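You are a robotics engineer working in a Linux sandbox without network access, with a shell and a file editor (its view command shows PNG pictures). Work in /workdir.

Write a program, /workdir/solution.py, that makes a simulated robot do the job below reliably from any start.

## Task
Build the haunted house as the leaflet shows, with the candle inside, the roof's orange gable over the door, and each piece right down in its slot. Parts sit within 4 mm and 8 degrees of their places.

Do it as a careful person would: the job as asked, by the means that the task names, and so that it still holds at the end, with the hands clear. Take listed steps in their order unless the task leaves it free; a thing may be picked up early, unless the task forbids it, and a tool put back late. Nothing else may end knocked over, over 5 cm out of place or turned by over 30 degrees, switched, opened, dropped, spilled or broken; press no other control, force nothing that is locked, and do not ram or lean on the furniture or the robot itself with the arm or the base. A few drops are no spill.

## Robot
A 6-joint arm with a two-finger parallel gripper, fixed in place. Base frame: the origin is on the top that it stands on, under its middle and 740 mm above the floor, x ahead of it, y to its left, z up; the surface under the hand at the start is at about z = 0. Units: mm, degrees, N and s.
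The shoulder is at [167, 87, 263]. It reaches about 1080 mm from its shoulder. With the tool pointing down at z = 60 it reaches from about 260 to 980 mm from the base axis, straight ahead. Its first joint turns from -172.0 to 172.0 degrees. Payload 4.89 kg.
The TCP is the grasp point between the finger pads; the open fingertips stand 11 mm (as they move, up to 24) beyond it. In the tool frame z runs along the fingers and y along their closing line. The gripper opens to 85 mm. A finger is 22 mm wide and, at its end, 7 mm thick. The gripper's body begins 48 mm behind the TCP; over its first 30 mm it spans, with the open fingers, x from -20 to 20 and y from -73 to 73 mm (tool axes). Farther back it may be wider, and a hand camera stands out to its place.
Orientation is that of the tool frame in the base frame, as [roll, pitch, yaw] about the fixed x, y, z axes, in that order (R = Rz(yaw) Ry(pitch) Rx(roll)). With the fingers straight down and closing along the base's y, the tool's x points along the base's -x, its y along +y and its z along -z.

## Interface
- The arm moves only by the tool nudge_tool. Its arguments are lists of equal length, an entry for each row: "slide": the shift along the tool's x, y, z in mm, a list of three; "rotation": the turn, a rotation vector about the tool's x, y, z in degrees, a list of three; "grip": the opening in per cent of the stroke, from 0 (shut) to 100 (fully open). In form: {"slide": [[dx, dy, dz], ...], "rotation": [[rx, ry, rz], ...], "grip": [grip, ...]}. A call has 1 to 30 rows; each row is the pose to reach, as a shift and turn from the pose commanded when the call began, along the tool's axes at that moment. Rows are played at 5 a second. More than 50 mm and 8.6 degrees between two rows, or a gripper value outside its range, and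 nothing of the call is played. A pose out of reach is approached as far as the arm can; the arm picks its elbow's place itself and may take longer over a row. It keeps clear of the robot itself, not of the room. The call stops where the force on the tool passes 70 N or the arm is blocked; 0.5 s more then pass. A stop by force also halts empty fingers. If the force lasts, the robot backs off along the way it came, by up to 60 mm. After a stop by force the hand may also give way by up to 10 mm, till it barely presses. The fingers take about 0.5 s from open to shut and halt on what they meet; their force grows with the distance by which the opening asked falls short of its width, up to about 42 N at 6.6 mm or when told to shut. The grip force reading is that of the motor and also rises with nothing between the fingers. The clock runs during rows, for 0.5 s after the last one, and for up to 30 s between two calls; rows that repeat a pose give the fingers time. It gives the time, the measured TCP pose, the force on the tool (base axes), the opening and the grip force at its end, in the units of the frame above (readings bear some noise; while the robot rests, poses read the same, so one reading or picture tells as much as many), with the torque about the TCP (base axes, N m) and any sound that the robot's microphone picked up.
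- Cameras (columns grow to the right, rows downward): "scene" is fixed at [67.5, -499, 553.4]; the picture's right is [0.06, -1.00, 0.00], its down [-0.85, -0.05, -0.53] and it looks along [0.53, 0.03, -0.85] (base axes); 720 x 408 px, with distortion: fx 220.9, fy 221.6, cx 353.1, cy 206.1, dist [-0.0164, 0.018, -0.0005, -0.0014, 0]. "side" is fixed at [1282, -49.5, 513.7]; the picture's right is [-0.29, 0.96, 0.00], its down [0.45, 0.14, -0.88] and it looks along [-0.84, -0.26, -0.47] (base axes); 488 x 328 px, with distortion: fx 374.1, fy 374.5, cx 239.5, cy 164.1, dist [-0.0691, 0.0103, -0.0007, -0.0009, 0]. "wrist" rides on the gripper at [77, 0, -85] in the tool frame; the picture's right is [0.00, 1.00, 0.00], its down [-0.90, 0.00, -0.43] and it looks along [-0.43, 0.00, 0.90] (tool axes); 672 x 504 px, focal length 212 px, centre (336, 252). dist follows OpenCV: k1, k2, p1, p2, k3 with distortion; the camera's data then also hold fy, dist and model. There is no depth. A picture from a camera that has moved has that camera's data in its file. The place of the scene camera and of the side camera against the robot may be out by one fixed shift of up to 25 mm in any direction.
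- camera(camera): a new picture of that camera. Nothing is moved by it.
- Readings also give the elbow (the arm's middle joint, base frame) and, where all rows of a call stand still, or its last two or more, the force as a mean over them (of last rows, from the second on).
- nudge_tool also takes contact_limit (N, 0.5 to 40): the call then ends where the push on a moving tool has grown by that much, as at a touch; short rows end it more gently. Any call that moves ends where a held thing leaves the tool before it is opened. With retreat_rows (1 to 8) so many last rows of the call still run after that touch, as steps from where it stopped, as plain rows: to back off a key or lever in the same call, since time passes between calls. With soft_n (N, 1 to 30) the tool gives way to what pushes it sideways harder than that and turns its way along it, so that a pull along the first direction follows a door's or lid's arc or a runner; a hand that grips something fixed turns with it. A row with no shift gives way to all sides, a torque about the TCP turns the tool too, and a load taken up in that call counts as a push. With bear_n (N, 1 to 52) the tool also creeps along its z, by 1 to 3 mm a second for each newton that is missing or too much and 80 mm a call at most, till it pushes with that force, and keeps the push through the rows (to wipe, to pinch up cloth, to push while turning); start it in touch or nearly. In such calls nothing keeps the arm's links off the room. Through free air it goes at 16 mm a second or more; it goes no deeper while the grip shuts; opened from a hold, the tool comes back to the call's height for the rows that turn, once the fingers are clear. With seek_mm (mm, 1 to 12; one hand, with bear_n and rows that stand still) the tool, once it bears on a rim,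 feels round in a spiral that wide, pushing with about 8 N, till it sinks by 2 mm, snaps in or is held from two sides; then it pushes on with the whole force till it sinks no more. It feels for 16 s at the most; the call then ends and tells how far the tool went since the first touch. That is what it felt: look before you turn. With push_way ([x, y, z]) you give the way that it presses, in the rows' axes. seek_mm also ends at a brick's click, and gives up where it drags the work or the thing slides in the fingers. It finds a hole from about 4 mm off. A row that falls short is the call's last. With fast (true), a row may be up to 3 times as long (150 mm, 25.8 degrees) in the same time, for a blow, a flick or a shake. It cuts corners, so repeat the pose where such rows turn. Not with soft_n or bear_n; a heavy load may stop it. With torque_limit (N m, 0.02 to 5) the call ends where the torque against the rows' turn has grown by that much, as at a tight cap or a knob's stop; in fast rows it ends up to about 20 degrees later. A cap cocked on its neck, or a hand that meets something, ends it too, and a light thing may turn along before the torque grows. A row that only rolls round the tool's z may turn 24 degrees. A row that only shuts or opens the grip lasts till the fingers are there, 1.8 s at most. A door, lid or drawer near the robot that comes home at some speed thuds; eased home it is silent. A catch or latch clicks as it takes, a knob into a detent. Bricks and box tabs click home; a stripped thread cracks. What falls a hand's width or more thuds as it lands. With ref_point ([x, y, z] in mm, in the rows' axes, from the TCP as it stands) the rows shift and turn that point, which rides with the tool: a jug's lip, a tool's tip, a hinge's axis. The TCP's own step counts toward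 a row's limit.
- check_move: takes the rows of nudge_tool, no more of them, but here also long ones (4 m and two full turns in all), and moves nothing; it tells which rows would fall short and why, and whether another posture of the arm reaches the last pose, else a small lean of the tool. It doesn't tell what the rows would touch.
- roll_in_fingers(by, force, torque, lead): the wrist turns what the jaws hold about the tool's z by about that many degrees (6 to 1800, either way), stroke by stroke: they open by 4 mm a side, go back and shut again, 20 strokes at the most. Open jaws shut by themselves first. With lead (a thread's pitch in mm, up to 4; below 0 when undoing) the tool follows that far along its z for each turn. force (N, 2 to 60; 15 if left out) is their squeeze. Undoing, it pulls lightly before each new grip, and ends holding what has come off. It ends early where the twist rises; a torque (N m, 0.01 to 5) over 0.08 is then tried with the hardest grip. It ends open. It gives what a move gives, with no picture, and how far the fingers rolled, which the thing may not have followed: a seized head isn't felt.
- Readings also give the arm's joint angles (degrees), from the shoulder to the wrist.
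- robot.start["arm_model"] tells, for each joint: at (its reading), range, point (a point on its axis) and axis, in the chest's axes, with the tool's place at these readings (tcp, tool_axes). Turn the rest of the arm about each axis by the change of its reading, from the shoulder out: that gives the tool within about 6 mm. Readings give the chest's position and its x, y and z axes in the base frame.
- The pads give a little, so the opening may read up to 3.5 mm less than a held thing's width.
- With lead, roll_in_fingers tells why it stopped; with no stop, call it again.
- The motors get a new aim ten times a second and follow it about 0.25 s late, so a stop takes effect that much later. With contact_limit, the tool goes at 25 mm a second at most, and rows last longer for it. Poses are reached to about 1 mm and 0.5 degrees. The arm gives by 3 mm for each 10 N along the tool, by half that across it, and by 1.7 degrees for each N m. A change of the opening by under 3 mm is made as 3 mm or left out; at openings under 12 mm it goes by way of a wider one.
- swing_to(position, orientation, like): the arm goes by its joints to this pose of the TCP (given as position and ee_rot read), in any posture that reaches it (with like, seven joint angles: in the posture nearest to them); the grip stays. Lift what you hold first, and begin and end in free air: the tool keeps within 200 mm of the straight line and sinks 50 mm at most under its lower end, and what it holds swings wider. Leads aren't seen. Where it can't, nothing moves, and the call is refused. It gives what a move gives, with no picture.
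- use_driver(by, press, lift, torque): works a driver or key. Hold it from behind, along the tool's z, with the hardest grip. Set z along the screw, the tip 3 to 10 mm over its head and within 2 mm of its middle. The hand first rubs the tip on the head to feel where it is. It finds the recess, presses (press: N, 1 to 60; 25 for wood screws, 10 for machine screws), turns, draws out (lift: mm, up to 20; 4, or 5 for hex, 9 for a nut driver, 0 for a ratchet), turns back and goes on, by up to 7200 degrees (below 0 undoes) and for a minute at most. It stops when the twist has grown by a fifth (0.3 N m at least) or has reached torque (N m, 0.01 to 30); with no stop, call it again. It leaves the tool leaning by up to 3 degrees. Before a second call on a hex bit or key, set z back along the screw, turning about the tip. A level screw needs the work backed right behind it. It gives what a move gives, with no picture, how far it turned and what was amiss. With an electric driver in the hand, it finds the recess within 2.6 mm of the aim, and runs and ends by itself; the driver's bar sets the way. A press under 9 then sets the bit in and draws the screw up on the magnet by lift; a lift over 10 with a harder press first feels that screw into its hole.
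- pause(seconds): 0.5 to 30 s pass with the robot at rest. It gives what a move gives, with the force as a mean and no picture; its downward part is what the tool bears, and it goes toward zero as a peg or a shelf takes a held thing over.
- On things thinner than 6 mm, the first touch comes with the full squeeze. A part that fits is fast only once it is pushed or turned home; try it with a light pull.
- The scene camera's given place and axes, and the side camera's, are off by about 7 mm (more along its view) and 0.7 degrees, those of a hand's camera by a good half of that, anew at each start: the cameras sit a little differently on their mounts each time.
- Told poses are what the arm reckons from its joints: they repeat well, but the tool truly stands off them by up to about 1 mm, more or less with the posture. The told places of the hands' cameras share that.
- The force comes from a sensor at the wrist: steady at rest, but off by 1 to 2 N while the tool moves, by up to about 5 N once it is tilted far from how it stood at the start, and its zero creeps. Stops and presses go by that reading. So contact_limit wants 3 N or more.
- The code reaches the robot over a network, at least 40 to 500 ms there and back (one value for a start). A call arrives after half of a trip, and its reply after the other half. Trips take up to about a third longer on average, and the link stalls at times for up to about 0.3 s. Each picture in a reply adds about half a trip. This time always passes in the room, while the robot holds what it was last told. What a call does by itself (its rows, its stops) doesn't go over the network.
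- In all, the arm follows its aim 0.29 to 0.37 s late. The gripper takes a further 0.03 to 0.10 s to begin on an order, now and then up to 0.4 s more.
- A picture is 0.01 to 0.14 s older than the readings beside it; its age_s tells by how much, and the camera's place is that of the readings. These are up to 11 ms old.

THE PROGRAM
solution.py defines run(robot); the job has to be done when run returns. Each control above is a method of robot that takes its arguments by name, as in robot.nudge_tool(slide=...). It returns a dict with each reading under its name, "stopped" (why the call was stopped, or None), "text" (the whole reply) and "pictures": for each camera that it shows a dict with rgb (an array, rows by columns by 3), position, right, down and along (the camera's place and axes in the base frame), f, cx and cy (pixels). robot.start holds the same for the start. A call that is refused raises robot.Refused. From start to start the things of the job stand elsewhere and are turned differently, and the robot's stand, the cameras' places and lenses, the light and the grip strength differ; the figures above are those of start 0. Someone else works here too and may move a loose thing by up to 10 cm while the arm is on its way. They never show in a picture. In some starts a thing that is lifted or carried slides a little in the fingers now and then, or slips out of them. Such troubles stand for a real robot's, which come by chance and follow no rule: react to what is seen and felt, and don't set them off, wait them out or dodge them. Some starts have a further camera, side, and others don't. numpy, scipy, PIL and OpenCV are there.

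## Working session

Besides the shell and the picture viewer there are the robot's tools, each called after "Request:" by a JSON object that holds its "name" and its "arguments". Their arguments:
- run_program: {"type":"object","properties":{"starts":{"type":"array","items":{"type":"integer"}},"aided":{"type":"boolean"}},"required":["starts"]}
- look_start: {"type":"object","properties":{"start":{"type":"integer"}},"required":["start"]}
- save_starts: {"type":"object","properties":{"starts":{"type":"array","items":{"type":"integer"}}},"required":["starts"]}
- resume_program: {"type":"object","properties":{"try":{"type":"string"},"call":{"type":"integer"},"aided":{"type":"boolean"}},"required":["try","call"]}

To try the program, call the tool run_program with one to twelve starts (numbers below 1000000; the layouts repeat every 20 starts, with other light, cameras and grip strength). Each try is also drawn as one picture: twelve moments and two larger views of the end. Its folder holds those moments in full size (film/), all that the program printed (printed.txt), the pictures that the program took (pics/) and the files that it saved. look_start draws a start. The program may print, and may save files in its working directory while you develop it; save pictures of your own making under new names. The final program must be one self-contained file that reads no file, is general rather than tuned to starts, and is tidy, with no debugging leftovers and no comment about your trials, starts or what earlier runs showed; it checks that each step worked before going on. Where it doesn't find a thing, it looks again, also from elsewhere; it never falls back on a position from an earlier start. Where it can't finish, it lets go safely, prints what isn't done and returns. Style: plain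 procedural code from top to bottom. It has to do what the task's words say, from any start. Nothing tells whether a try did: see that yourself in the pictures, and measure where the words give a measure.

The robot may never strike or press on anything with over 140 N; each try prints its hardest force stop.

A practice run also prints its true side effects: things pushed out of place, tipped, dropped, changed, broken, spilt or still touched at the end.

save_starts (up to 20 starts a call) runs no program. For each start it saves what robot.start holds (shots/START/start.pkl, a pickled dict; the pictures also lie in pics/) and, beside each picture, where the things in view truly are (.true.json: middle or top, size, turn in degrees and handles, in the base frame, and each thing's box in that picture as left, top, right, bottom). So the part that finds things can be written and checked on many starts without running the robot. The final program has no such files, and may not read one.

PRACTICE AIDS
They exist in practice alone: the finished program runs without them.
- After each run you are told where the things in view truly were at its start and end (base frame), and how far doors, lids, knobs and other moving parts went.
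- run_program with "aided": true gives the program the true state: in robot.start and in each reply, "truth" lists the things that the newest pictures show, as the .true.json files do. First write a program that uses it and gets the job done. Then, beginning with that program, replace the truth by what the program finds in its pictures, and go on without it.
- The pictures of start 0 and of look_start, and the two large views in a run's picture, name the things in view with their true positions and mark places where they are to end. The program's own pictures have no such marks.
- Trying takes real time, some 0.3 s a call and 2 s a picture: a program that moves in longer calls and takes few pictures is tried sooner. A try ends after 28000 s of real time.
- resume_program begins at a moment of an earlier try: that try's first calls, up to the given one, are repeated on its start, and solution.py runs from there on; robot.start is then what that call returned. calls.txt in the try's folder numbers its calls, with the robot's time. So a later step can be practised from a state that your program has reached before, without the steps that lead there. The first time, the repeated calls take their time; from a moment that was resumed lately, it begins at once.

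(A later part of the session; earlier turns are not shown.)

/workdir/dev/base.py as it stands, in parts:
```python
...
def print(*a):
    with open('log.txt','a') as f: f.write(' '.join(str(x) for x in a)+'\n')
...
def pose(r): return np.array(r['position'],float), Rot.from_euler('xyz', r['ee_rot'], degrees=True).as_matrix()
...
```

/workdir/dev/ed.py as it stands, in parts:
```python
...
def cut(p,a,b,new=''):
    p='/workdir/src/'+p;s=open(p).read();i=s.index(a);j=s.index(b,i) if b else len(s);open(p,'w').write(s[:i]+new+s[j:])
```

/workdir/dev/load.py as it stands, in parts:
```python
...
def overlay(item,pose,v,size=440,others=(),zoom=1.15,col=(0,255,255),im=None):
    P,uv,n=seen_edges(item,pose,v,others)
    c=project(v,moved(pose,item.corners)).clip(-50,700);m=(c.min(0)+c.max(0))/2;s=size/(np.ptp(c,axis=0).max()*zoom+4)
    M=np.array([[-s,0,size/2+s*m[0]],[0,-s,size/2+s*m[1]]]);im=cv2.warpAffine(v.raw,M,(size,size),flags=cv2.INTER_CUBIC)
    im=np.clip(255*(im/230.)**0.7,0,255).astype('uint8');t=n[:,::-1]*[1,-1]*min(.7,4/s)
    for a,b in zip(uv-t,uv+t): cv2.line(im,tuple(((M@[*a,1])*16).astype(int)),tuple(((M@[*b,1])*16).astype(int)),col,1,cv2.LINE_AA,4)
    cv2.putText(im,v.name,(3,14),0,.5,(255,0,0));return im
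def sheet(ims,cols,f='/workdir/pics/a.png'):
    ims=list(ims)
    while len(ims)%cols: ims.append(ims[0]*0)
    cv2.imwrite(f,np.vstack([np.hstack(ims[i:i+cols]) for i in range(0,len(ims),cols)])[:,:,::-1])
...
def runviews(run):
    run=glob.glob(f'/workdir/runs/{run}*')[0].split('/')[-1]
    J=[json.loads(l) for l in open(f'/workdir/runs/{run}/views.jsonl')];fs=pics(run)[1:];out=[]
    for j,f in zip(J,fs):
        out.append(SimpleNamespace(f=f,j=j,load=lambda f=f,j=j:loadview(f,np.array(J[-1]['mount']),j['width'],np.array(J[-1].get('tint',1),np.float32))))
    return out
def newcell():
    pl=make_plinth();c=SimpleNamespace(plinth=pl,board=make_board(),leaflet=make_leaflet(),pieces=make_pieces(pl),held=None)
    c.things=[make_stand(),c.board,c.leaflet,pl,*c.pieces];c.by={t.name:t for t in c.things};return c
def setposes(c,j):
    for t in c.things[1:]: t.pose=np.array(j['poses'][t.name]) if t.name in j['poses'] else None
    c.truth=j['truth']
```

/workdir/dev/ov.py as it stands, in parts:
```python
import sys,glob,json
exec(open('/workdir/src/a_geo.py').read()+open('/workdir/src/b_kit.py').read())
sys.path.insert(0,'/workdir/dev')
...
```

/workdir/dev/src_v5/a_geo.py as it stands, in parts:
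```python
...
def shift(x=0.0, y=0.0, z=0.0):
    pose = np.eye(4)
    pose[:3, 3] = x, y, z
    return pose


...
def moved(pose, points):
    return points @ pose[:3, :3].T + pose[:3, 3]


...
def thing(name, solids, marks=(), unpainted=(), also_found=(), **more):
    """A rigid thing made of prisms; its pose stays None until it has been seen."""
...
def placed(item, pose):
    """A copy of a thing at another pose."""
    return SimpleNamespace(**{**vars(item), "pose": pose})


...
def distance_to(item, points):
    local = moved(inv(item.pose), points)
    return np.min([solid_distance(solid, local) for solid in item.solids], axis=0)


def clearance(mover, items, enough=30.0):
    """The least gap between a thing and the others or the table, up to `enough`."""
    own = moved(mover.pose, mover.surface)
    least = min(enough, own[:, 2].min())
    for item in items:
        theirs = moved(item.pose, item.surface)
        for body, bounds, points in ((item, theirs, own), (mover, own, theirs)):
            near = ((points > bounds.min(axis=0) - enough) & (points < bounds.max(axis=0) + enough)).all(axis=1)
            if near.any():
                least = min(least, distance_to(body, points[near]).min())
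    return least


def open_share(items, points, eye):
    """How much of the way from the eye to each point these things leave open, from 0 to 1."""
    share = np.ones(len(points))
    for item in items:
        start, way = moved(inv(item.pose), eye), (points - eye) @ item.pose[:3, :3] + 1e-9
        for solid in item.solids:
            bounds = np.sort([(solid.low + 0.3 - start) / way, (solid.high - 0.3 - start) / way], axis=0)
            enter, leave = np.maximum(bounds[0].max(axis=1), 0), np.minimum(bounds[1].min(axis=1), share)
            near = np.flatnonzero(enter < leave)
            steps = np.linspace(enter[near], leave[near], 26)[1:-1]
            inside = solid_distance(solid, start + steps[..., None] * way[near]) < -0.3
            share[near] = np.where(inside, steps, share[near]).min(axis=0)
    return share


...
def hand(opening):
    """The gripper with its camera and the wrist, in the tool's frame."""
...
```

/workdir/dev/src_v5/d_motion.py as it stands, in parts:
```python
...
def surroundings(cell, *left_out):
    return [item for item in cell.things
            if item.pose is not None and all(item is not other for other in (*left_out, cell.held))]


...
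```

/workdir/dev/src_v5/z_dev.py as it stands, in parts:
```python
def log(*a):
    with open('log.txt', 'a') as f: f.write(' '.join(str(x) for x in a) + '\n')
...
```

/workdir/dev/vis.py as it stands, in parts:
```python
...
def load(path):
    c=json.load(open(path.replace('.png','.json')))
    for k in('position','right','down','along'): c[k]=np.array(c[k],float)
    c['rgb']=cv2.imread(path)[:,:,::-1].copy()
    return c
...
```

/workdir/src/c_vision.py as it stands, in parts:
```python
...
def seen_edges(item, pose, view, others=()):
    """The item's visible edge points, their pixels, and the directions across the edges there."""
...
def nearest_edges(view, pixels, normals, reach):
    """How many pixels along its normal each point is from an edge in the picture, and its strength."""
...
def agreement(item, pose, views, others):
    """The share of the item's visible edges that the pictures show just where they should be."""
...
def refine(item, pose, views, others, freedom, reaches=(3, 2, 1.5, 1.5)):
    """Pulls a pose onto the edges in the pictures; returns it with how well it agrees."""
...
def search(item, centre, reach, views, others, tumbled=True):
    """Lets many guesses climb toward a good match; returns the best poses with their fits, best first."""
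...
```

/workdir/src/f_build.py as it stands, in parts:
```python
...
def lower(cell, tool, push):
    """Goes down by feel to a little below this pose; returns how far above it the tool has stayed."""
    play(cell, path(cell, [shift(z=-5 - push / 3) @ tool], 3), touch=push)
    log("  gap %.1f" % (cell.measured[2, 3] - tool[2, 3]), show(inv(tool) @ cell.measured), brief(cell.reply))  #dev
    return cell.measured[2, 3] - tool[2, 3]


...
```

```bash
cd /workdir; export OMP_NUM_THREADS=1 OPENBLAS_NUM_THREADS=1; awk '/^BAT/{n++} n>=1' runs/030_start142/log.txt | cut -c1-200 | grep -v "inspect\|short" | sed -n 1,75p
```

```text
BAT
  confirm bat fit 0.63 paint 0.52 board (0.2 -0.2 -0.5 | -0.3 -0.4 0.1) err [ 0.1 -0.1  0. ] yaw 0.1 tilt 1/0
  plan bat tested 10 4 [(20, 2, 0, 'seat', 'w5', 'lean 10 10', 'room 6.3 6.2')]
  shut F=[0.5, 1.6, 0.8] w=4.8 g=23 off (-0.1 0.4 0.2 | 0.2 0.0 0.2)
  gripped ok d=[-0.  -0.1  0.5] tilt 0/0 w=4.8
  over seat SLID d=[-1.7  0.4 10.3] tilt 0/0 w=4.8
  measured SLID d=[-1.7  0.4 10.3] tilt 0/0 w=4.8
   update roof 0.73 (0.4 -0.2 0.0 | 0.0 0.0 0.1) err [-0.1 -0.9  0.1] yaw 0.1 tilt 0/0
  gap 9.7 (1.7 0.3 -9.5 | -0.0 0.1 0.2) F=[1.0, 1.4, 1.6] w=4.8 g=24 STOP
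  gap 9.7 (1.5 0.1 -9.6 | -0.0 0.1 0.2) F=[0.9, 1.2, 1.5] w=4.8 g=24 STOP
  gap 9.8 (1.0 0.4 -9.8 | 0.2 -0.2 -0.2) F=[1.2, 1.4, 1.8] w=4.8 g=24 STOP
  felt ok d=[ 0.2 -0.1  0.5] tilt 0/0 w=4.8
  over seat ok d=[0.1 0.1 0.6] tilt 0/0 w=4.8
  measured ok d=[0.1 0.1 0.6] tilt 0/0 w=4.8
   update roof 0.77 (0.4 -0.3 0.0 | 0.0 0.0 0.1) err [-0.1 -0.9  0.1] yaw 0.2 tilt 0/0
  gap -0.3 (0.0 -0.5 0.3 | -0.2 0.2 0.1) F=[0.3, 0.8, 2.1] w=4.8 g=24 STOP
BAT
   update roof 0.56 (0.2 -0.3 0.0 | 0.0 0.0 0.2) err [-1.   0.3  0.1] yaw 0.3 tilt 0/0
  confirm bat fit 0.43 paint 0.71 loose (0.8 -1.9 -13.6 | 39.6 -1.4 2.6) err [ -8.8   8.3 -16.7] yaw 2.0 tilt 40/0
  plan bat tested 5 2 [(20, 171, 0, 'seat', 'w69', 'lean 25 15', 'room 8.0 8.0')]
  hover bat 0.15 (-1.2 -2.7 2.3 | 0.0 0.0 0.0)
SETBACK the bat is no longer where it was
   update plinth 0.82 (0.1 0.1 -0.0 | 0.0 0.0 -0.1) err [-0.7 -0.6 -0. ] yaw -0.0 tilt 0/0
BAT
   update roof 0.69 (0.1 -0.2 0.0 | 0.0 0.0 0.4) err [-0.9  0.1  0.1] yaw 0.4 tilt 0/0
  confirm bat fit 0.24 paint 0.26 loose (-28.9 -77.8 -55.1 | 10.4 -21.6 149.1) err [ -12.7   45.3 -113.3] yaw 167.4 tilt 57/0
  search bat 67 [495. 144.   0.] [0.28, 0.22, 0.22, 0.16]
  search bat 70 [413. 138.   0.] [0.49, 0.32, 0.25, 0.27]
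   update roof 0.55 (0.1 -0.3 0.0 | 0.0 0.0 0.4) err [-1.   0.2  0.1] yaw 0.4 tilt 0/0
  confirm bat fit 0.42 paint 0.66 loose (0.6 -0.3 -9.9 | 0.7 55.9 -169.6) err [ -6.3   5.5 -12.5] yaw -178.8 tilt 36/0
  plan bat tested 14 2 [(20, 169, 0, 'seat', 'w69', 'lean 36 0', 'room 8.0 8.0')]
  hover bat 0.11 (0.1 1.6 1.2 | 0.0 -0.0 0.0)
SETBACK the bat is no longer where it was
   update plinth 0.82 (-0.1 -0.0 -0.0 | 0.0 0.0 -0.0) err [-0.7 -0.5 -0. ] yaw -0.1 tilt 0/0
BAT
   update roof 0.66 (0.3 -0.2 0.0 | 0.0 0.0 0.5) err [-1.   0.   0.1] yaw 0.4 tilt 0/0
  confirm bat fit 0.25 paint 0.33 loose (-2.8 33.1 -31.4 | -3.7 31.3 169.1) err [-17.4  10.9 -61.5] yaw -2.5 tilt 58/0
  search bat 81 [491. 110.   0.] [0.33, 0.28, 0.27, 0.25]
  confirm bat fit 0.30 paint 0.37 loose (-1.0 -0.7 0.6 | 0.5 0.3 -1.1) err [ 101.9 -217.7 -153.7] yaw 121.0 tilt 76/10
  search bat 86 [413. 138.   0.] [0.32, 0.33, 0.3, 0.27]
  confirm bat fit 0.30 paint 0.29 loose (19.7 13.4 120.8 | -24.5 -154.2 19.6) err [  58.3 -296.7 -120.5] yaw -46.7 tilt 125/0
  search bat 91 [575. -24.   0.] [0.25, 0.29, 0.24, 0.23]
  search bat 94 [250.  18.   0.] [0.29, 0.25, 0.22, 0.21]
  search bat 97 [738. 223.   0.] [0.46, 0.27, 0.25, 0.23]
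  confirm bat fit 0.26 paint 0.23 loose (47.6 10.4 193.7 | 16.7 152.2 -28.0) err [110.2  43.2  -6.8] yaw -6.2 tilt 110/0
  search bat 102 [349. 343.   0.] [0.51, 0.51, 0.4, 0.47]
   update roof 0.56 (-0.3 -1.6 -0.0 | 0.0 0.0 -0.1) err [-0.5 -0.6  0.1] yaw -0.1 tilt 0/0
  confirm bat fit 0.40 paint 0.58 roof (-0.1 0.6 0.9 | -0.3 0.8 -0.5) err [-0.2 -0.7  1.3] yaw 179.4 tilt 1/0
CHIMNEY
  confirm chimney fit 0.60 paint 0.64 loose (1.5 2.7 1.9 | 0.3 -0.9 -1.7) err [-0.3 -1.  -0.5] yaw 0.6 tilt 86/85
  plan chimney tested 26 4 [(38, 87, 21, 'table', 'w24', 'lean 4 5', 'room 7.7 8.0'), (21, 95, 0, 'seat', 'w24', 'lean 26 60', 'room 5.1 8.0')]
  hover chimney 0.61 (-0.2 -0.0 -0.4 | -0.0 -0.0 0.0)
  shut F=[0.6, 0.4, -0.4] w=24.8 g=26 off (0.3 -0.1 -0.1 | -0.0 0.2 -0.1)
  gripped ok d=[-1.1  0.5 -0.4] tilt 86/85 w=24.8
  over seat ok d=[-0.3 -0.  -0.2] tilt 86/85 w=24.8
  slide (0.0 0.0 0.0 | 0.0 0.0 -0.0) 101
  measured ok d=[-0.3 -0.  -0.2] tilt 86/85 w=24.8
  gap -0.7 (0.2 0.7 0.7 | 0.0 0.2 0.1) F=[0.6, 0.0, 0.2] w=24.8 g=26 STOP
CHIMNEY
  confirm chimney fit 0.61 paint 0.67 loose (0.2 0.1 -0.7 | -1.2 -0.3 0.4) err [-0.8 -0.1 -1.1] yaw 0.3 tilt 87/85
  plan chimney tested 10 2 [(38, 95, 0, 'seat', 'w24', 'lean 27 60', 'room 3.1 8.0')]
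  hover chimney 0.72 (-0.0 -0.0 -0.9 | 0.0 0.0 -0.0)
  shut F=[0.4, 0.7, 1.2] w=24.8 g=26 off (0.4 0.2 -0.7 | -0.1 0.3 -0.1)
  gripped ok d=[-0.2 -0.1 -1.4] tilt 87/85 w=24.8
  over seat SLID d=[-0.1 -0.3 -2.2] tilt 0/2 w=24.8
  slide (0.0 0.0 0.0 | -0.0 0.0 0.0) 59
  measured SLID d=[-0.1 -0.3 -2.2] tilt 0/2 w=24.8
   update roof 0.66 (-0.8 -1.2 0.0 | 0.0 0.0 -0.1) err [ 0.  -0.5  0.1] yaw -0.2 tilt 0/0
  gap -0.1 (0.1 0.3 0.1 | -0.0 -0.1 0.2) F=[-0.2, -0.5, 0.0] w=24.8 g=26 STOP
CHIMNEY
   update roof 0.77 (0.1 -0.7 0.0 | 0.0 0.0 -0.4) err [-0.3 -0.5  0.1] yaw -0.5 tilt 0/0
  confirm chimney fit 0.61 paint 0.74 roof (0.5 -0.7 -1.6 | -0.2 0.1 -1.1) err [-0.1 -0.4 -1.9] yaw -1.2 tilt 0/0
TRUNK
  confirm trunk fit 0.52 paint 0.71 board (0.1 -0.1 -0.3 | 0.1 0.1 -0.1) err [-0.1 -0.5 -0. ] yaw -0.1 tilt 0/0
  plan trunk tested 4 2 [(20, 1, 0, 'seat', 'w5', 'lean 0 0', 'room 8.0 8.0')]
```

```bash
cd /workdir; export OMP_NUM_THREADS=1 OPENBLAS_NUM_THREADS=1; grep -h "confirm bat.* roof (" runs/02*/log.txt runs/03*/log.txt | awk '{print $4}' | sort -n | tr '\n' ' '; echo; cat > dev/t15.py <<'E'
exec(open('/workdir/dev/load.py').read())
ims=[]
for run in ('030_start142','030_start144'):
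    V=runviews(run);c=newcell()
    k=max(i for i,v in enumerate(V) if v.j['held']=='bat')
    setposes(c,V[k+1].j);b=c.by['bat'];pose=c.by['roof'].pose@b.seat
    for v in V[k+1:k+3]:
        w=v.load();o=[t for t in surroundings(c,b)]
        print(run,v.j['n'],agreement(b,pose,[w],o),w.weakest,(inv(pose)@w.pose)[:3,3].round())
        ims+=[overlay(b,pose,w,330,o,1.8),overlay(b,pose@shift(z=500),w,330,o,1.8)*0]
        ims[-1]=cv2.resize(w.raw,(330,330))
sheet(ims,4)
E
python dev/t15.py
```

```text
0.40 0.41 0.42 0.42 0.43 0.43 0.45 0.45 0.45 0.45 0.46 0.46 0.47 0.47 0.47 0.47 0.49 0.49 0.49 0.50 0.50 0.51 0.52 
030_start142 57 0.37611028708598565 3.8562436 [ -3. 157. 197.]
030_start142 58 0.2804552109243308 3.6012146 [   4. -157.  196.]
030_start144 55 0.5542755788858811 5.647454 [  4. 154. 198.]
030_start144 56 0.332289351540755 5.3953958 [  -5. -154.  199.]
```

View /workdir/pics/a.png

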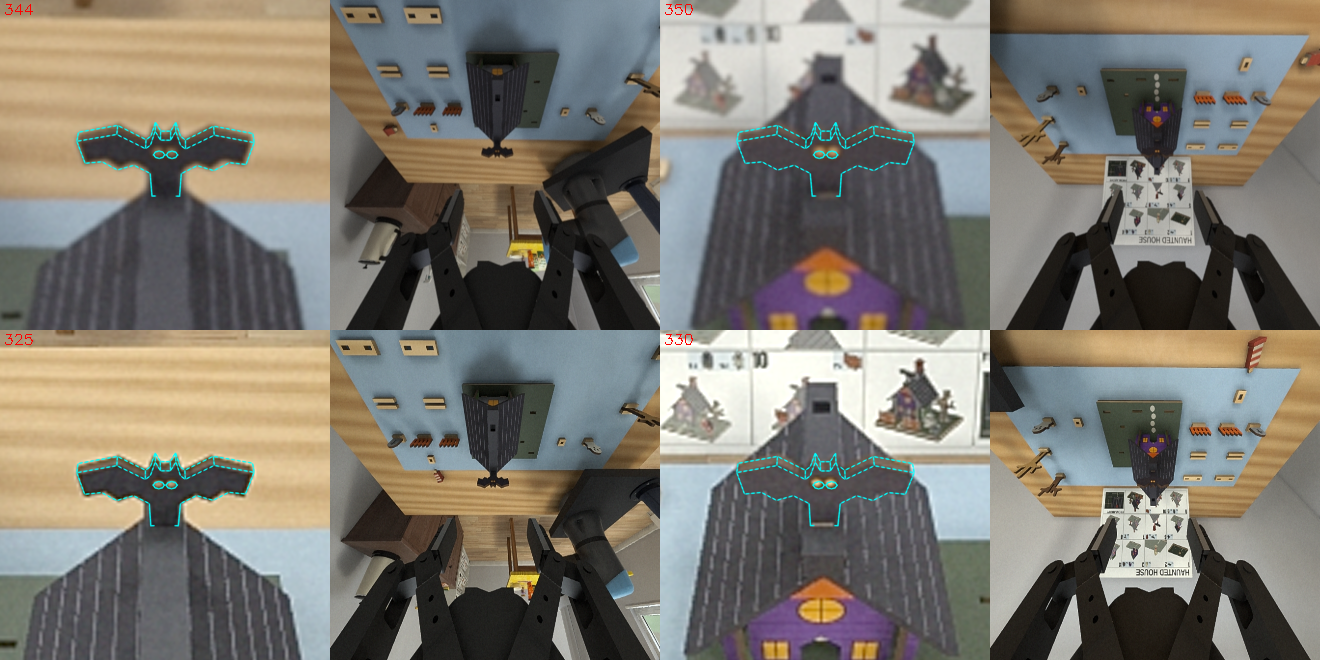

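```bash
cd /workdir; cat > dev/gaps.py <<'E'
import glob,re,sys,collections
S=collections.defaultdict(list)
for f in sorted(glob.glob('/workdir/runs/0*/log.txt')):
    n=int(f.split('/')[-2][:3])
    if n<int(sys.argv[1]): continue
    L=open(f).read().split('\n');cur=None
    for l in L+['END']:
        if l and l[0]!=' ':
            if cur and cur['g'] and cur['to'] in('seat','holder'): S[cur['name'],cur['w'],cur['to']].append(cur)
            cur=dict(run=f.split('/')[-2],name=l.lower(),g=[],to=None,w=None,slid=False)
        elif cur is None: continue
        elif l.startswith('  plan'):
            m=re.search(r"\[\(\d+, \d+, \d+, '(\w+)', '(w\d+)', 'lean (\d+) (\d+)'",l)
            if m: cur['to'],cur['w'],cur['lean']=m[1],m[2],m[4]
        elif l.startswith('  measured') and not cur['g']: cur['slid']='SLID' in l
        elif l.startswith('  gap'): cur['g'].append(l.split()[1])
        elif l.startswith('  felt'): cur['g'][-1]='|'
for k,v in sorted(S.items()):
    ok=[c for c in v if not c['slid']]
    print(k,len(ok),'first',sum(len(c['g'])==1 for c in ok),'push',[c['g'][0] for c in ok if len(c['g'])==2])
    for c in ok:
        if len(c['g'])>2: print('      ',c['run'],'lean',c['lean'],' '.join(c['g']))
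E
python dev/gaps.py 15
```

```text
('bat', 'w5', 'seat') 21 first 20 push []
       025_start64 lean 0 9.7 9.7 9.5 9.5 9.5 9.5 9.7 9.6 9.5 9.4 9.4 9.4 9.6 9.6 9.4 9.4 9.3 9.3 9.5 9.5 -0.2
('bat', 'w69', 'seat') 3 first 3 push []
('candle', 'w36', 'seat') 27 first 26 push ['1.7']
('chimney', 'w24', 'seat') 18 first 15 push []
       025_start62 lean 60 10.2 10.2 10.7 10.5 1.2
       025_start64 lean 0 9.8 9.5 9.7 9.7 9.7 9.7 9.7 9.7 9.5 9.2 9.4 9.3 9.4 9.4 9.1 9.0 9.0 8.9 9.1 9.1 9.2 9.2 9.1 9.1 8.8 8.9 9.0 9.0 9.2 9.2 9.0 9.0 8.9 8.9 10.1 10.0 9.9 9.9 10.0 10.1 9.9 9.9 9.9 9.7 9.8 9.9 9.9 9.9 10.0 9.9 9.8 9.1 9.9 9.8 9.7 9.7 9.6 9.6 9.5 9.5 9.7 9.7 9.6 9.6 9.6 9.5 0.2
       030_start144 lean 60 9.7 9.2 | 9.5 9.0 9.1 8.7 8.3 7.8 -2.3
('chimney', 'w25', 'seat') 2 first 1 push ['0.2']
('crown', 'w11', 'seat') 1 first 0 push ['36.1']
('crown', 'w21', 'seat') 2 first 2 push []
('crown', 'w5', 'seat') 21 first 21 push []
('door wall', 'w43', 'seat') 2 first 0 push ['12.4']
       026_start72 lean 45 11.8 11.1 10.9 10.1 10.4 9.6 9.2 8.2 7.9 7.5 7.2 6.5 6.2 5.5 5.8 4.6 2.6 -2.7
('door wall', 'w5', 'seat') 26 first 24 push ['11.6', '11.5']
('door wall', 'w76', 'seat') 1 first 0 push ['9.5']
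('door wall', 'w77', 'seat') 1 first 0 push []
       025_start64 lean 33 10.6 10.5 10.6 10.4 -1.2
('ghost', 'w39', 'holder') 1 first 0 push ['9.9']
('ghost', 'w41', 'holder') 27 first 21 push ['7.1', '8.4', '9.7', '10.3', '11.6', '10.5']
('ghost', 'w5', 'holder') 16 first 12 push ['9.8', '10.3', '10.5']
       025_start62 lean 50 10.9 9.7 9.5 -0.1
('ghost', 'w5', 'seat') 19 first 16 push ['11.0']
       027_start84 lean 33 11.0 9.8 9.4 8.4 8.5 7.6 6.3 4.9 5.2 3.9
       027_start84 lean 33 31.9 11.0 9.9 9.4 8.8 8.4 6.3 4.7 4.6 3.0
('gravestone', 'w31', 'holder') 1 first 1 push []
('gravestone', 'w31', 'seat') 1 first 0 push ['12.1']
('gravestone', 'w5', 'seat') 22 first 20 push ['9.6', '9.0']
('left fence', 'w60', 'seat') 21 first 8 push ['9.7', '9.8', '9.3', '9.5', '9.2', '9.8', '9.6', '10.1']
       027_start84 lean 15 10.1 9.6 9.5 -0.4
       028_start103 lean 15 11.9 11.8 | 11.4 11.4 11.5 11.4 11.3 11.3 11.3 11.3 -0.2
       030_start149 lean 15 10.6 10.1 | 10.5 9.5 8.9 -0.6
       030_start152 lean 15 11.3 10.9 | 12.2 2.3
       030_start157 lean 15 11.4 10.9 | 9.6 -0.5
('left wall', 'w5', 'holder') 1 first 0 push []
       026_start72 lean 30 12.1 12.1 12.3 12.0 12.1 12.0 12.2 12.1 12.1 12.1 11.9 11.9 11.9 11.8 11.8 11.8 11.7 10.8 11.6 11.7 11.6 11.5 11.8 11.6 11.6 11.5 11.2 11.3 11.7 11.6 11.6 11.3 11.5 11.2 11.0 -0.8
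('left wall', 'w5', 'seat') 20 first 19 push []
       030_start151 lean 0 6.1 6.1 | 0.2
('left wall', 'w77', 'holder') 1 first 0 push []
       026_start72 lean 33 12.5 12.0 12.3 12.0 11.7 11.4 11.4 11.1 -0.4
('right fence', 'w59', 'seat') 5 first 1 push ['11.3']
       027_start80 lean 33 12.0 11.7 11.5 11.4 11.5 11.4 11.7 11.4 9.8 -0.3
       027_start82 lean 33 16.4 7.0 7.2 7.0 7.3 7.2 8.0 6.6 6.9 6.8 6.6 6.5 7.2 6.9 6.5 6.4 6.7 6.7 6.7 6.6 6.7 6.7 11.4 7.2 6.4 6.3 10.2 6.2 6.6 6.2 6.4 6.2 6.2 6.1 1.3
       030_start144 lean 33 12.9 10.6 | 10.1 9.2 6.8 5.5 5.7 2.6
('right fence', 'w60', 'seat') 22 first 13 push ['10.0', '10.7', '9.2', '9.5', '10.0']
       025_start52 lean 45 11.8 11.8 12.1 12.0 11.8 2.9
       028_start103 lean 15 18.3 18.3 | 10.3 -0.4
       030_start144 lean 15 11.5 10.6 | 11.0 10.9 10.1 9.4 8.2 -5.0
       030_start149 lean 15 10.6 9.6 | 11.1 10.8 10.7 10.6 8.6 -0.9
('right wall', 'w5', 'holder') 3 first 0 push ['12.2', '11.0']
       026_start67 lean 30 12.6 12.6 12.7 11.7 12.4 12.4 12.5 12.4 12.4 12.2 0.4
('right wall', 'w5', 'seat') 21 first 19 push ['42.3']
       027_start82 lean 0 7.6 6.2 6.2 6.2 6.4 6.2 6.7 6.4 6.2 6.2 6.3 6.1 6.2 6.1 6.1 6.1 6.2 6.2 6.1 6.1 6.3 6.0 6.1 6.1 6.3 6.3 6.2 6.1 6.1 6.0 6.3 6.1 6.5 6.2 6.0 6.0 5.8 5.8 6.1 5.9 6.2 5.9 5.9 5.6 5.8 5.8 6.0 5.7 5.6 5.6 5.5 5.5 5.6 5.6 5.7 5.5 5.5 5.5 5.7 5.4 5.5 5.5 5.6 5.4 5.3 5.3 5.4 5.3
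('right wall', 'w77', 'holder') 0 first 0 push []
('roof', 'w18', 'seat') 24 first 24 push []
('setback the candle is no longer where it was', 'w36', 'seat') 0 first 0 push []
('setback the fingers did not get the chimney', 'w24', 'seat') 0 first 0 push []
('trunk', 'w21', 'seat') 1 first 1 push []
('trunk', 'w5', 'seat') 25 first 20 push ['8.6', '9.7', '9.5', '9.3']
       018_start22 lean 0 9.5 11.8 11.7 11.5 11.5 11.5 11.3
('trunk', 'w67', 'seat') 1 first 1 push []
('window wall', 'w5', 'seat') 26 first 26 push []
('window wall', 'w76', 'seat') 1 first 1 push []
('window wall', 'w77', 'seat') 3 first 1 push []
       026_start67 lean 45 12.6 12.6 13.0 12.9 12.6 12.6 12.9 12.5 12.8 12.8 12.5 12.2 12.4 12.3 12.2 12.1 12.0 11.9 11.9 11.6 11.7 11.4 11.6 11.4 11.3 11.1 11.1 11.0 10.5 10.4 10.8 10.2 10.3 10.2 14.1 14.1 14.2 14.1 14.3 14.1 13.9 13.9 13.8 13.8 13.9 13.6 13.5 13.5 13.5 13.4 13.2 13.0 13.3 13.0 13.1 12.6 13.0 12.6 12.5 12.3 12.5 11.9 11.8 11.6 12.3 12.0 11.8 11.7
       026_start72 lean 45 12.6 12.2 12.4 12.2 11.8 10.4 12.2 12.0 12.1 12.0 12.2 11.6 12.0 11.7 11.9 11.8 11.6 11.4 11.8 11.6 11.6 11.3 11.9 11.7 11.6 11.4 11.4 11.0 11.2 10.8 11.1 10.2 10.4 9.8 9.8 9.3 9.4 9.2 8.8 8.7 8.9 8.8 8.9 8.5 8.8 8.4 8.2 7.8 8.4 8.0 8.1 7.1 7.4 6.3 6.5 5.2 5.8 4.8 5.2 3.9
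```

```bash
cd /workdir; export OMP_NUM_THREADS=1 OPENBLAS_NUM_THREADS=1; cat > dev/t16.py <<'E'
exec(open('/workdir/dev/load.py').read())
c=newcell()
for f in sorted(glob.glob('/workdir/runs/0*/log.txt')):
    run=f.split('/')[-2]
    if int(run[:3])<24: continue
    try: V=runviews(run)
    except Exception as e: continue
    T=open(f).read()
    for name in ('right fence','left fence'):
        ks=[i for i,v in enumerate(V) if v.j['held']==name and v.j['width']>58]
        if len(ks)<2 or ks[1]!=ks[0]+1: continue
        blk=T.split('\n'+name.upper()+'\n')[1]
        if "'w60'" not in blk or 'SLID' in blk.split('gap')[0]: continue
        gaps=re.findall(r'gap (\S+) \((\S+) (\S+) (\S+)',blk)
        shut=re.search(r'shut F=(\[.*?\])',blk)[1]
        out=[]
        for k in ks[:2]:
            j=V[k].j;w=V[k].load();p=c.by[name];tool=w.gripper.pose;pose=tool@np.array(j['hold'])
            # work in the piece's frame: x lateral, y thickness
            w.pose=inv(pose)@w.pose;g=placed(w.gripper,inv(pose)@tool);w.gripper=g
            q,fit=refine(p,np.eye(4),[w],[],np.array([3,3,0,0,0,0.]))
            sign=np.sign((inv(np.array(j['poses']['plinth']))@pose)[0,0])
            out.append('%5.2f %5.2f f%.2f'%(sign*q[0,3],sign*q[1,3],fit))
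        g=gaps[0];lean=np.array(j['hold']);R=(inv(np.array(j['poses']['plinth']))@tool)[:3,:3]
        print(run,name[0],shut.ljust(20),' | '.join(out),'arm',(R@np.array(g[1:],float))[:2].round(1),' '.join(g[0] for g in gaps[:12]))
E
python dev/t16.py
```

```text
025_start52 r [1.7, -0.9, 4.4]     -0.39  1.64 f0.57 | -0.73 -1.06 f0.62 arm [0.3 0.5] 11.8 11.8 12.1 12.0 11.8 2.9
025_start52 l [0.7, -0.7, 0.5]     -0.57 -0.41 f0.55 | -0.65 -0.55 f0.58 arm [ 0.1 -0.3] 9.8 0.0
025_start60 l [0.9, 1.2, 0.6]       0.23  1.27 f0.35 |  0.00 -0.65 f0.64 arm [0.  0.6] -0.2
025_start62 r [0.0, 1.3, 0.0]      -0.03 -0.73 f0.67 | -0.00  0.41 f0.69 arm [-0.2 -0.7] 10.7 0.0
025_start62 l [-1.1, -0.4, 0.4]    -0.01 -0.36 f0.62 | -0.11 -0.42 f0.63 arm [-0.4  0. ] 0.2
025_start64 l [1.2, 0.2, 0.2]      -0.36  1.24 f0.65 |  0.59  0.37 f0.64 arm [-0.2 -0.5] 0.3
027_start80 l [-0.2, 0.5, 0.6]     -0.18 -0.15 f0.61 | -0.17 -0.19 f0.63 arm [ 0.4 -0.1] 9.3 -0.4
027_start82 l [0.7, 1.3, 2.7]      -0.45  0.07 f0.60 | -0.46  0.17 f0.62 arm [ 0.4 -0.4] 9.5 0.0
027_start84 l [-1.2, 0.0, 1.6]     -0.50  0.54 f0.68 | -0.54  0.63 f0.67 arm [ 0.3 -0.1] 10.1 9.6 9.5 -0.4
027_start92 l [1.9, -0.5, 0.2]     -0.26 -0.69 f0.64 | -0.29 -0.56 f0.66 arm [ 0.2 -0. ] 9.2 -0.3
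028_start103 r [-0.8, 0.6, 2.5]      0.38 -0.93 f0.55 | -0.37  0.93 f0.63 arm [0.4 0.8] 18.3 18.3 6.9 10.3 -0.4
030_start142 l [0.4, 1.0, 1.0]      -0.23 -0.21 f0.58 | -0.24 -0.12 f0.57 arm [-0.4 -0. ] -0.2
030_start144 r [-2.3, -0.1, 0.3]     0.44  0.40 f0.60 | -0.42 -0.40 f0.65 arm [-0.4  0.7] 11.5 10.6 -2.1 11.0 10.9 10.1 9.4 8.2 -5.0
030_start144 l [-0.4, 0.4, -2.3]    -0.42 -0.67 f0.71 | -0.42 -0.63 f0.71 arm [-0.7  0.8] 0.7 -0.2 0.4 -0.5 -0.8 0.2
030_start145 r [0.2, 0.7, 1.0]       0.43 -0.22 f0.49 | -0.48  0.19 f0.57 arm [ 0.5 -0.1] 9.5 -0.9
030_start145 l [0.0, 0.4, 1.1]      -0.38  0.49 f0.55 | -0.36  0.67 f0.53 arm [ 0.  -0.3] -0.1
030_start149 r [-1.1, -0.3, 0.2]     0.73 -0.42 f0.62 | -0.67  0.41 f0.69 arm [0.2 0.1] 10.6 9.6 0.2 11.1 10.8 10.7 10.6 8.6 -0.9
030_start149 l [0.0, 0.1, 1.0]      -0.68  0.40 f0.68 | -0.68  0.47 f0.70 arm [ 0.1 -0.1] 10.6 10.1 -0.0 10.5 9.5 8.9 -0.6
030_start151 r [0.7, 0.4, 1.5]       0.45  0.57 f0.60 | -0.41 -0.57 f0.66 arm [-0.2  0.5] -0.1
030_start155 r [0.6, -0.3, -0.1]     0.66  0.39 f0.59 | -0.58 -0.50 f0.66 arm [ 0.3 -0. ] 0.1
030_start155 l [-0.4, -1.0, -0.3]   -0.60  0.15 f0.62 | -0.57  0.15 f0.60 arm [-0.4  0.1] 10.1 -0.2
030_start157 r [-0.9, 0.2, 1.2]      0.07  0.40 f0.54 |  0.00 -0.53 f0.62 arm [0.2 0.2] 0.1
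030_start157 l [0.8, 0.2, 1.0]      -0.02 -0.04 f0.59 | -0.00  0.05 f0.61 arm [-0.6  0.1] 11.4 10.9 -0.1 9.6 -0.5
```

```bash
cd /workdir; export OMP_NUM_THREADS=1 OPENBLAS_NUM_THREADS=1; cat > dev/t17.py <<'E'
exec(open('/workdir/dev/load.py').read())
c=newcell()
def lateral(item,pose,view,others,reach=3):
    points,pixels,normals=seen_edges(item,pose,view,others)
    offsets,strength=nearest_edges(view,pixels,normals,reach)
    depth=moved(inv(view.pose),points)[:,2];use=(strength>0)&(abs(normals[:,0])>0.8)
    d=(offsets/normals[:,0]*depth/view.focal)
    y=moved(inv(view.gripper.pose),points)[:,1]
    if min((use&(y>0)).sum(),(use&(y<0)).sum())<2: return np.nan,use.sum()
    return (np.median(d[use&(y>0)])+np.median(d[use&(y<0)]))/2,use.sum()
for f in sorted(glob.glob('/workdir/runs/0*/log.txt')):
    run=f.split('/')[-2]
    if int(run[:3])<27: continue
    try: V=runviews(run)
    except Exception as e: continue
    seen=set();out=[];pads=[]
    for v in V[:6]:
        w=v.load();pd=thing('p',hand(85).solids[:2]);pads.append(lateral(pd,w.gripper.pose,w,[thing('l',hand(85).solids[2:5]).__class__(**{**vars(thing('l',hand(85).solids[2:5])),'pose':w.gripper.pose})],5)[0])
    for v in V:
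        n=v.j['held']
        if n and n not in seen:
            seen.add(n);w=v.load();d,k=lateral(c.by[n],w.gripper.pose@np.array(v.j['hold']),w,[w.gripper]);out.append('%s %.1f'%(n.replace(' ','')[:6],d))
    print(run[3:],np.round(pads,1),' '.join(out))
E
python dev/t17.py 2>&1 | grep -v Warn
```

```text
_start80 [nan nan nan nan nan nan] candle nan doorwa nan window nan rightw nan leftwa nan roof nan bat nan chimne nan trunk nan crown nan graves nan ghost nan rightf nan leftfe nan
_start82 [nan nan nan nan nan nan] candle nan doorwa nan window nan rightw nan leftwa nan roof nan bat nan chimne nan trunk nan crown nan graves nan ghost nan rightf nan leftfe nan
_start84 [nan nan nan nan nan nan] candle nan doorwa nan window nan rightw nan leftwa nan roof nan bat nan chimne nan trunk nan crown nan graves nan ghost nan rightf nan leftfe nan
_start92 [nan nan nan nan nan nan] candle nan doorwa nan window nan rightw nan leftwa nan roof nan bat nan chimne nan trunk nan crown nan graves nan ghost nan rightf nan leftfe nan
_start101 [nan nan nan nan nan nan] candle nan doorwa nan window nan rightw nan leftwa nan roof nan bat nan chimne nan trunk nan crown nan graves nan ghost nan rightf nan leftfe nan
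_start103 [nan nan nan nan nan nan] candle nan doorwa nan window nan rightw nan leftwa nan roof nan bat nan chimne nan trunk nan crown nan graves nan ghost nan rightf nan leftfe nan
_start142 [nan nan nan nan nan nan] candle nan doorwa nan window nan rightw nan leftwa nan roof nan bat nan chimne nan trunk nan crown nan graves nan ghost nan rightf nan leftfe nan
_start144 [nan nan nan nan nan nan] candle nan doorwa nan window nan rightw nan leftwa nan roof nan bat nan chimne nan trunk nan crown nan graves nan ghost nan rightf nan leftfe nan
_start145 [nan nan nan nan nan nan] candle nan doorwa nan window nan rightw nan leftwa nan roof nan bat nan chimne nan trunk nan crown nan graves nan ghost nan rightf nan leftfe nan
_start149 [nan nan nan nan nan nan] candle nan doorwa nan window nan rightw nan leftwa nan roof nan bat nan chimne nan trunk nan crown nan graves nan ghost nan rightf nan leftfe nan
_start151 [nan nan nan nan nan nan] candle nan doorwa nan window nan rightw nan leftwa nan roof nan bat nan chimne nan trunk nan crown nan graves nan ghost nan rightf nan leftfe nan
_start152 [nan nan nan nan nan nan] candle nan doorwa nan window nan rightw nan leftwa nan roof nan bat nan chimne nan trunk nan crown nan graves nan ghost nan rightf nan leftfe nan
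_start155 [nan nan nan nan nan nan] candle nan doorwa nan window nan rightw nan leftwa nan roof nan bat nan chimne nan trunk nan crown nan graves nan ghost nan rightf nan leftfe nan
_start157 [nan nan nan nan nan nan] candle nan doorwa nan window nan rightw nan leftwa nan roof nan bat nan chimne nan trunk nan crown nan graves nan ghost nan rightf nan leftfe nan
```

```bash
cd /workdir; export OMP_NUM_THREADS=1 OPENBLAS_NUM_THREADS=1; sed -i 's/    offsets,strength=nearest_edges(view,pixels,normals,reach)/    offsets,strength=nearest_edges(view,pixels,normals,reach);points=moved(pose,points)/' dev/t17.py; python dev/t17.py 2>&1 | grep -v Warn
```

```text
_start80 [0.3 0.5 0.4 0.3 0.3 0.2] candle 0.2 doorwa 0.3 window 0.2 rightw 0.4 leftwa 0.3 roof 0.1 bat -0.1 chimne -0.1 trunk 0.1 crown -0.3 graves 0.0 ghost 0.5 rightf 0.2 leftfe 0.2
_start82 [0.3 0.3 0.4 0.5 0.3 0.3] candle 0.4 doorwa 0.4 window 0.2 rightw 0.5 leftwa 0.5 roof 0.3 bat 0.1 chimne -0.2 trunk 0.4 crown 0.3 graves 0.0 ghost 0.4 rightf 0.4 leftfe 0.4
_start84 [0.5 0.5 0.5 0.5 0.4 0.5] candle 0.3 doorwa 0.5 window 0.5 rightw 0.6 leftwa 0.6 roof 0.2 bat 0.3 chimne 0.3 trunk 0.5 crown -0.1 graves 0.0 ghost 0.5 rightf 0.5 leftfe 0.5
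_start92 [0.2 0.2 0.2 0.1 0.2 0.1] candle 0.1 doorwa 0.3 window 0.2 rightw 0.1 leftwa 0.1 roof 0.3 bat 0.5 chimne 0.1 trunk 0.4 crown 0.2 graves -0.2 ghost 0.2 rightf 0.3 leftfe 0.2
_start101 [0.4 0.4 0.4 0.3 0.  0.3] candle 0.5 doorwa 0.2 window 0.1 rightw 0.3 leftwa 0.2 roof -0.1 bat 0.1 chimne -0.2 trunk 0.4 crown 0.3 graves -0.2 ghost 0.3 rightf 0.3 leftfe 0.3
_start103 [0.4 0.4 0.4 0.5 0.4 0.4] candle 0.2 doorwa 0.4 window 0.3 rightw 0.4 leftwa 0.4 roof 0.1 bat 0.0 chimne 0.1 trunk 0.4 crown -0.3 graves 0.2 ghost 0.4 rightf 0.3 leftfe 0.5
_start142 [0.1 0.5 0.3 0.2 0.3 0.3] candle 0.1 doorwa -0.1 window 0.0 rightw 0.1 leftwa 0.0 roof 0.1 bat -0.5 chimne 0.2 trunk 0.1 crown -0.2 graves -0.2 ghost 0.1 rightf 0.2 leftfe 0.2
_start144 [0.3 0.3 0.3 0.3 0.3 0.3] candle 0.3 doorwa 0.4 window 0.2 rightw 0.4 leftwa 0.4 roof 0.1 bat 0.3 chimne 0.3 trunk 0.3 crown 0.1 graves -0.0 ghost 0.4 rightf 0.4 leftfe 0.3
_start145 [0.4 0.4 0.4 0.4 0.2 0.4] candle -0.0 doorwa 0.3 window 0.4 rightw 0.4 leftwa 0.4 roof 0.4 bat 0.0 chimne -0.1 trunk 0.3 crown 0.3 graves -0.0 ghost 0.3 rightf 0.4 leftfe 0.4
_start149 [0.2 0.7 0.6 0.3 0.5 0.2] candle 0.3 doorwa 0.4 window 0.3 rightw 0.5 leftwa 0.5 roof 0.4 bat 0.1 chimne 0.6 trunk 0.4 crown 0.5 graves 0.2 ghost 0.6 rightf 0.6 leftfe 0.6
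_start151 [ 0.4  0.3  0.3  0.3 -0.   0.4] candle 0.3 doorwa 0.2 window 0.1 rightw 0.3 leftwa 0.3 roof 0.3 bat 0.3 chimne 0.1 trunk 0.4 crown -0.1 graves 0.1 ghost 0.3 rightf 0.4 leftfe 0.3
_start152 [0.7 0.9 0.9 0.6 0.4 0.8] candle 0.4 doorwa 0.5 window 0.4 rightw 0.7 leftwa 0.6 roof 0.9 bat 0.2 chimne 0.8 trunk 0.5 crown 0.3 graves 0.3 ghost 0.6 rightf 0.7 leftfe 0.7
_start155 [0.7 0.6 0.7 0.7 0.4 0.7] candle 0.5 doorwa 0.5 window 0.5 rightw 0.5 leftwa 0.5 roof -0.0 bat 0.1 chimne 0.0 trunk 0.6 crown 0.0 graves -0.0 ghost 0.4 rightf 0.5 leftfe 0.6
_start157 [0.1 0.1 0.1 0.1 0.1 0.1] candle 0.4 doorwa 0.1 window 0.1 rightw 0.1 leftwa 0.1 roof -0.3 bat -0.4 chimne -0.1 trunk 0.3 crown -0.3 graves 0.3 ghost 0.1 rightf 0.0 leftfe 0.1
```

```bash
cd /workdir; cp -r src dev/src_v6; cat dev/ed.py; python - <<'E'
exec(open('dev/ed.py').read())
cut('a_geo.py','def clearance(mover','def open_share','''def gap_between(mover, items, enough):
    """The least gap between a thing and these others, up to `enough`."""
    own, least = moved(mover.pose, mover.surface), enough
    for item in items:
        theirs = moved(item.pose, item.surface)
        for body, bounds, points in ((item, theirs, own), (mover, own, theirs)):
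            near = ((points > bounds.min(axis=0) - enough) & (points < bounds.max(axis=0) + enough)).all(axis=1)
            if near.any():
                least = min(least, distance_to(body, points[near]).min())
    return least


def clearance(mover, items, enough=30.0):
    """The least gap between a thing and the others or the table, up to `enough`."""
    return min(gap_between(mover, items, enough), moved(mover.pose, mover.corners)[:, 2].min())


''')
E
sed -n '/def gap_between/,/def open_share/p' src/a_geo.py
```

```text
def edit(p,*pairs):
    p='/workdir/src/'+p;s=open(p).read()
    for a,b in pairs:
        assert s.count(a)==1,(p,a,s.count(a))
        s=s.replace(a,b)
    open(p,'w').write(s)
def cut(p,a,b,new=''):
    p='/workdir/src/'+p;s=open(p).read();i=s.index(a);j=s.index(b,i) if b else len(s);open(p,'w').write(s[:i]+new+s[j:])
def gap_between(mover, items, enough):
    """The least gap between a thing and these others, up to `enough`."""
    own, least = moved(mover.pose, mover.surface), enough
    for item in items:
        theirs = moved(item.pose, item.surface)
        for body, bounds, points in ((item, theirs, own), (mover, own, theirs)):
            near = ((points > bounds.min(axis=0) - enough) & (points < bounds.max(axis=0) + enough)).all(axis=1)
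            if near.any():
                least = min(least, distance_to(body, points[near]).min())
    return least


def clearance(mover, items, enough=30.0):
    """The least gap between a thing and the others or the table, up to `enough`."""
    return min(gap_between(mover, items, enough), moved(mover.pose, mover.corners)[:, 2].min())


def open_share(items, points, eye):
```

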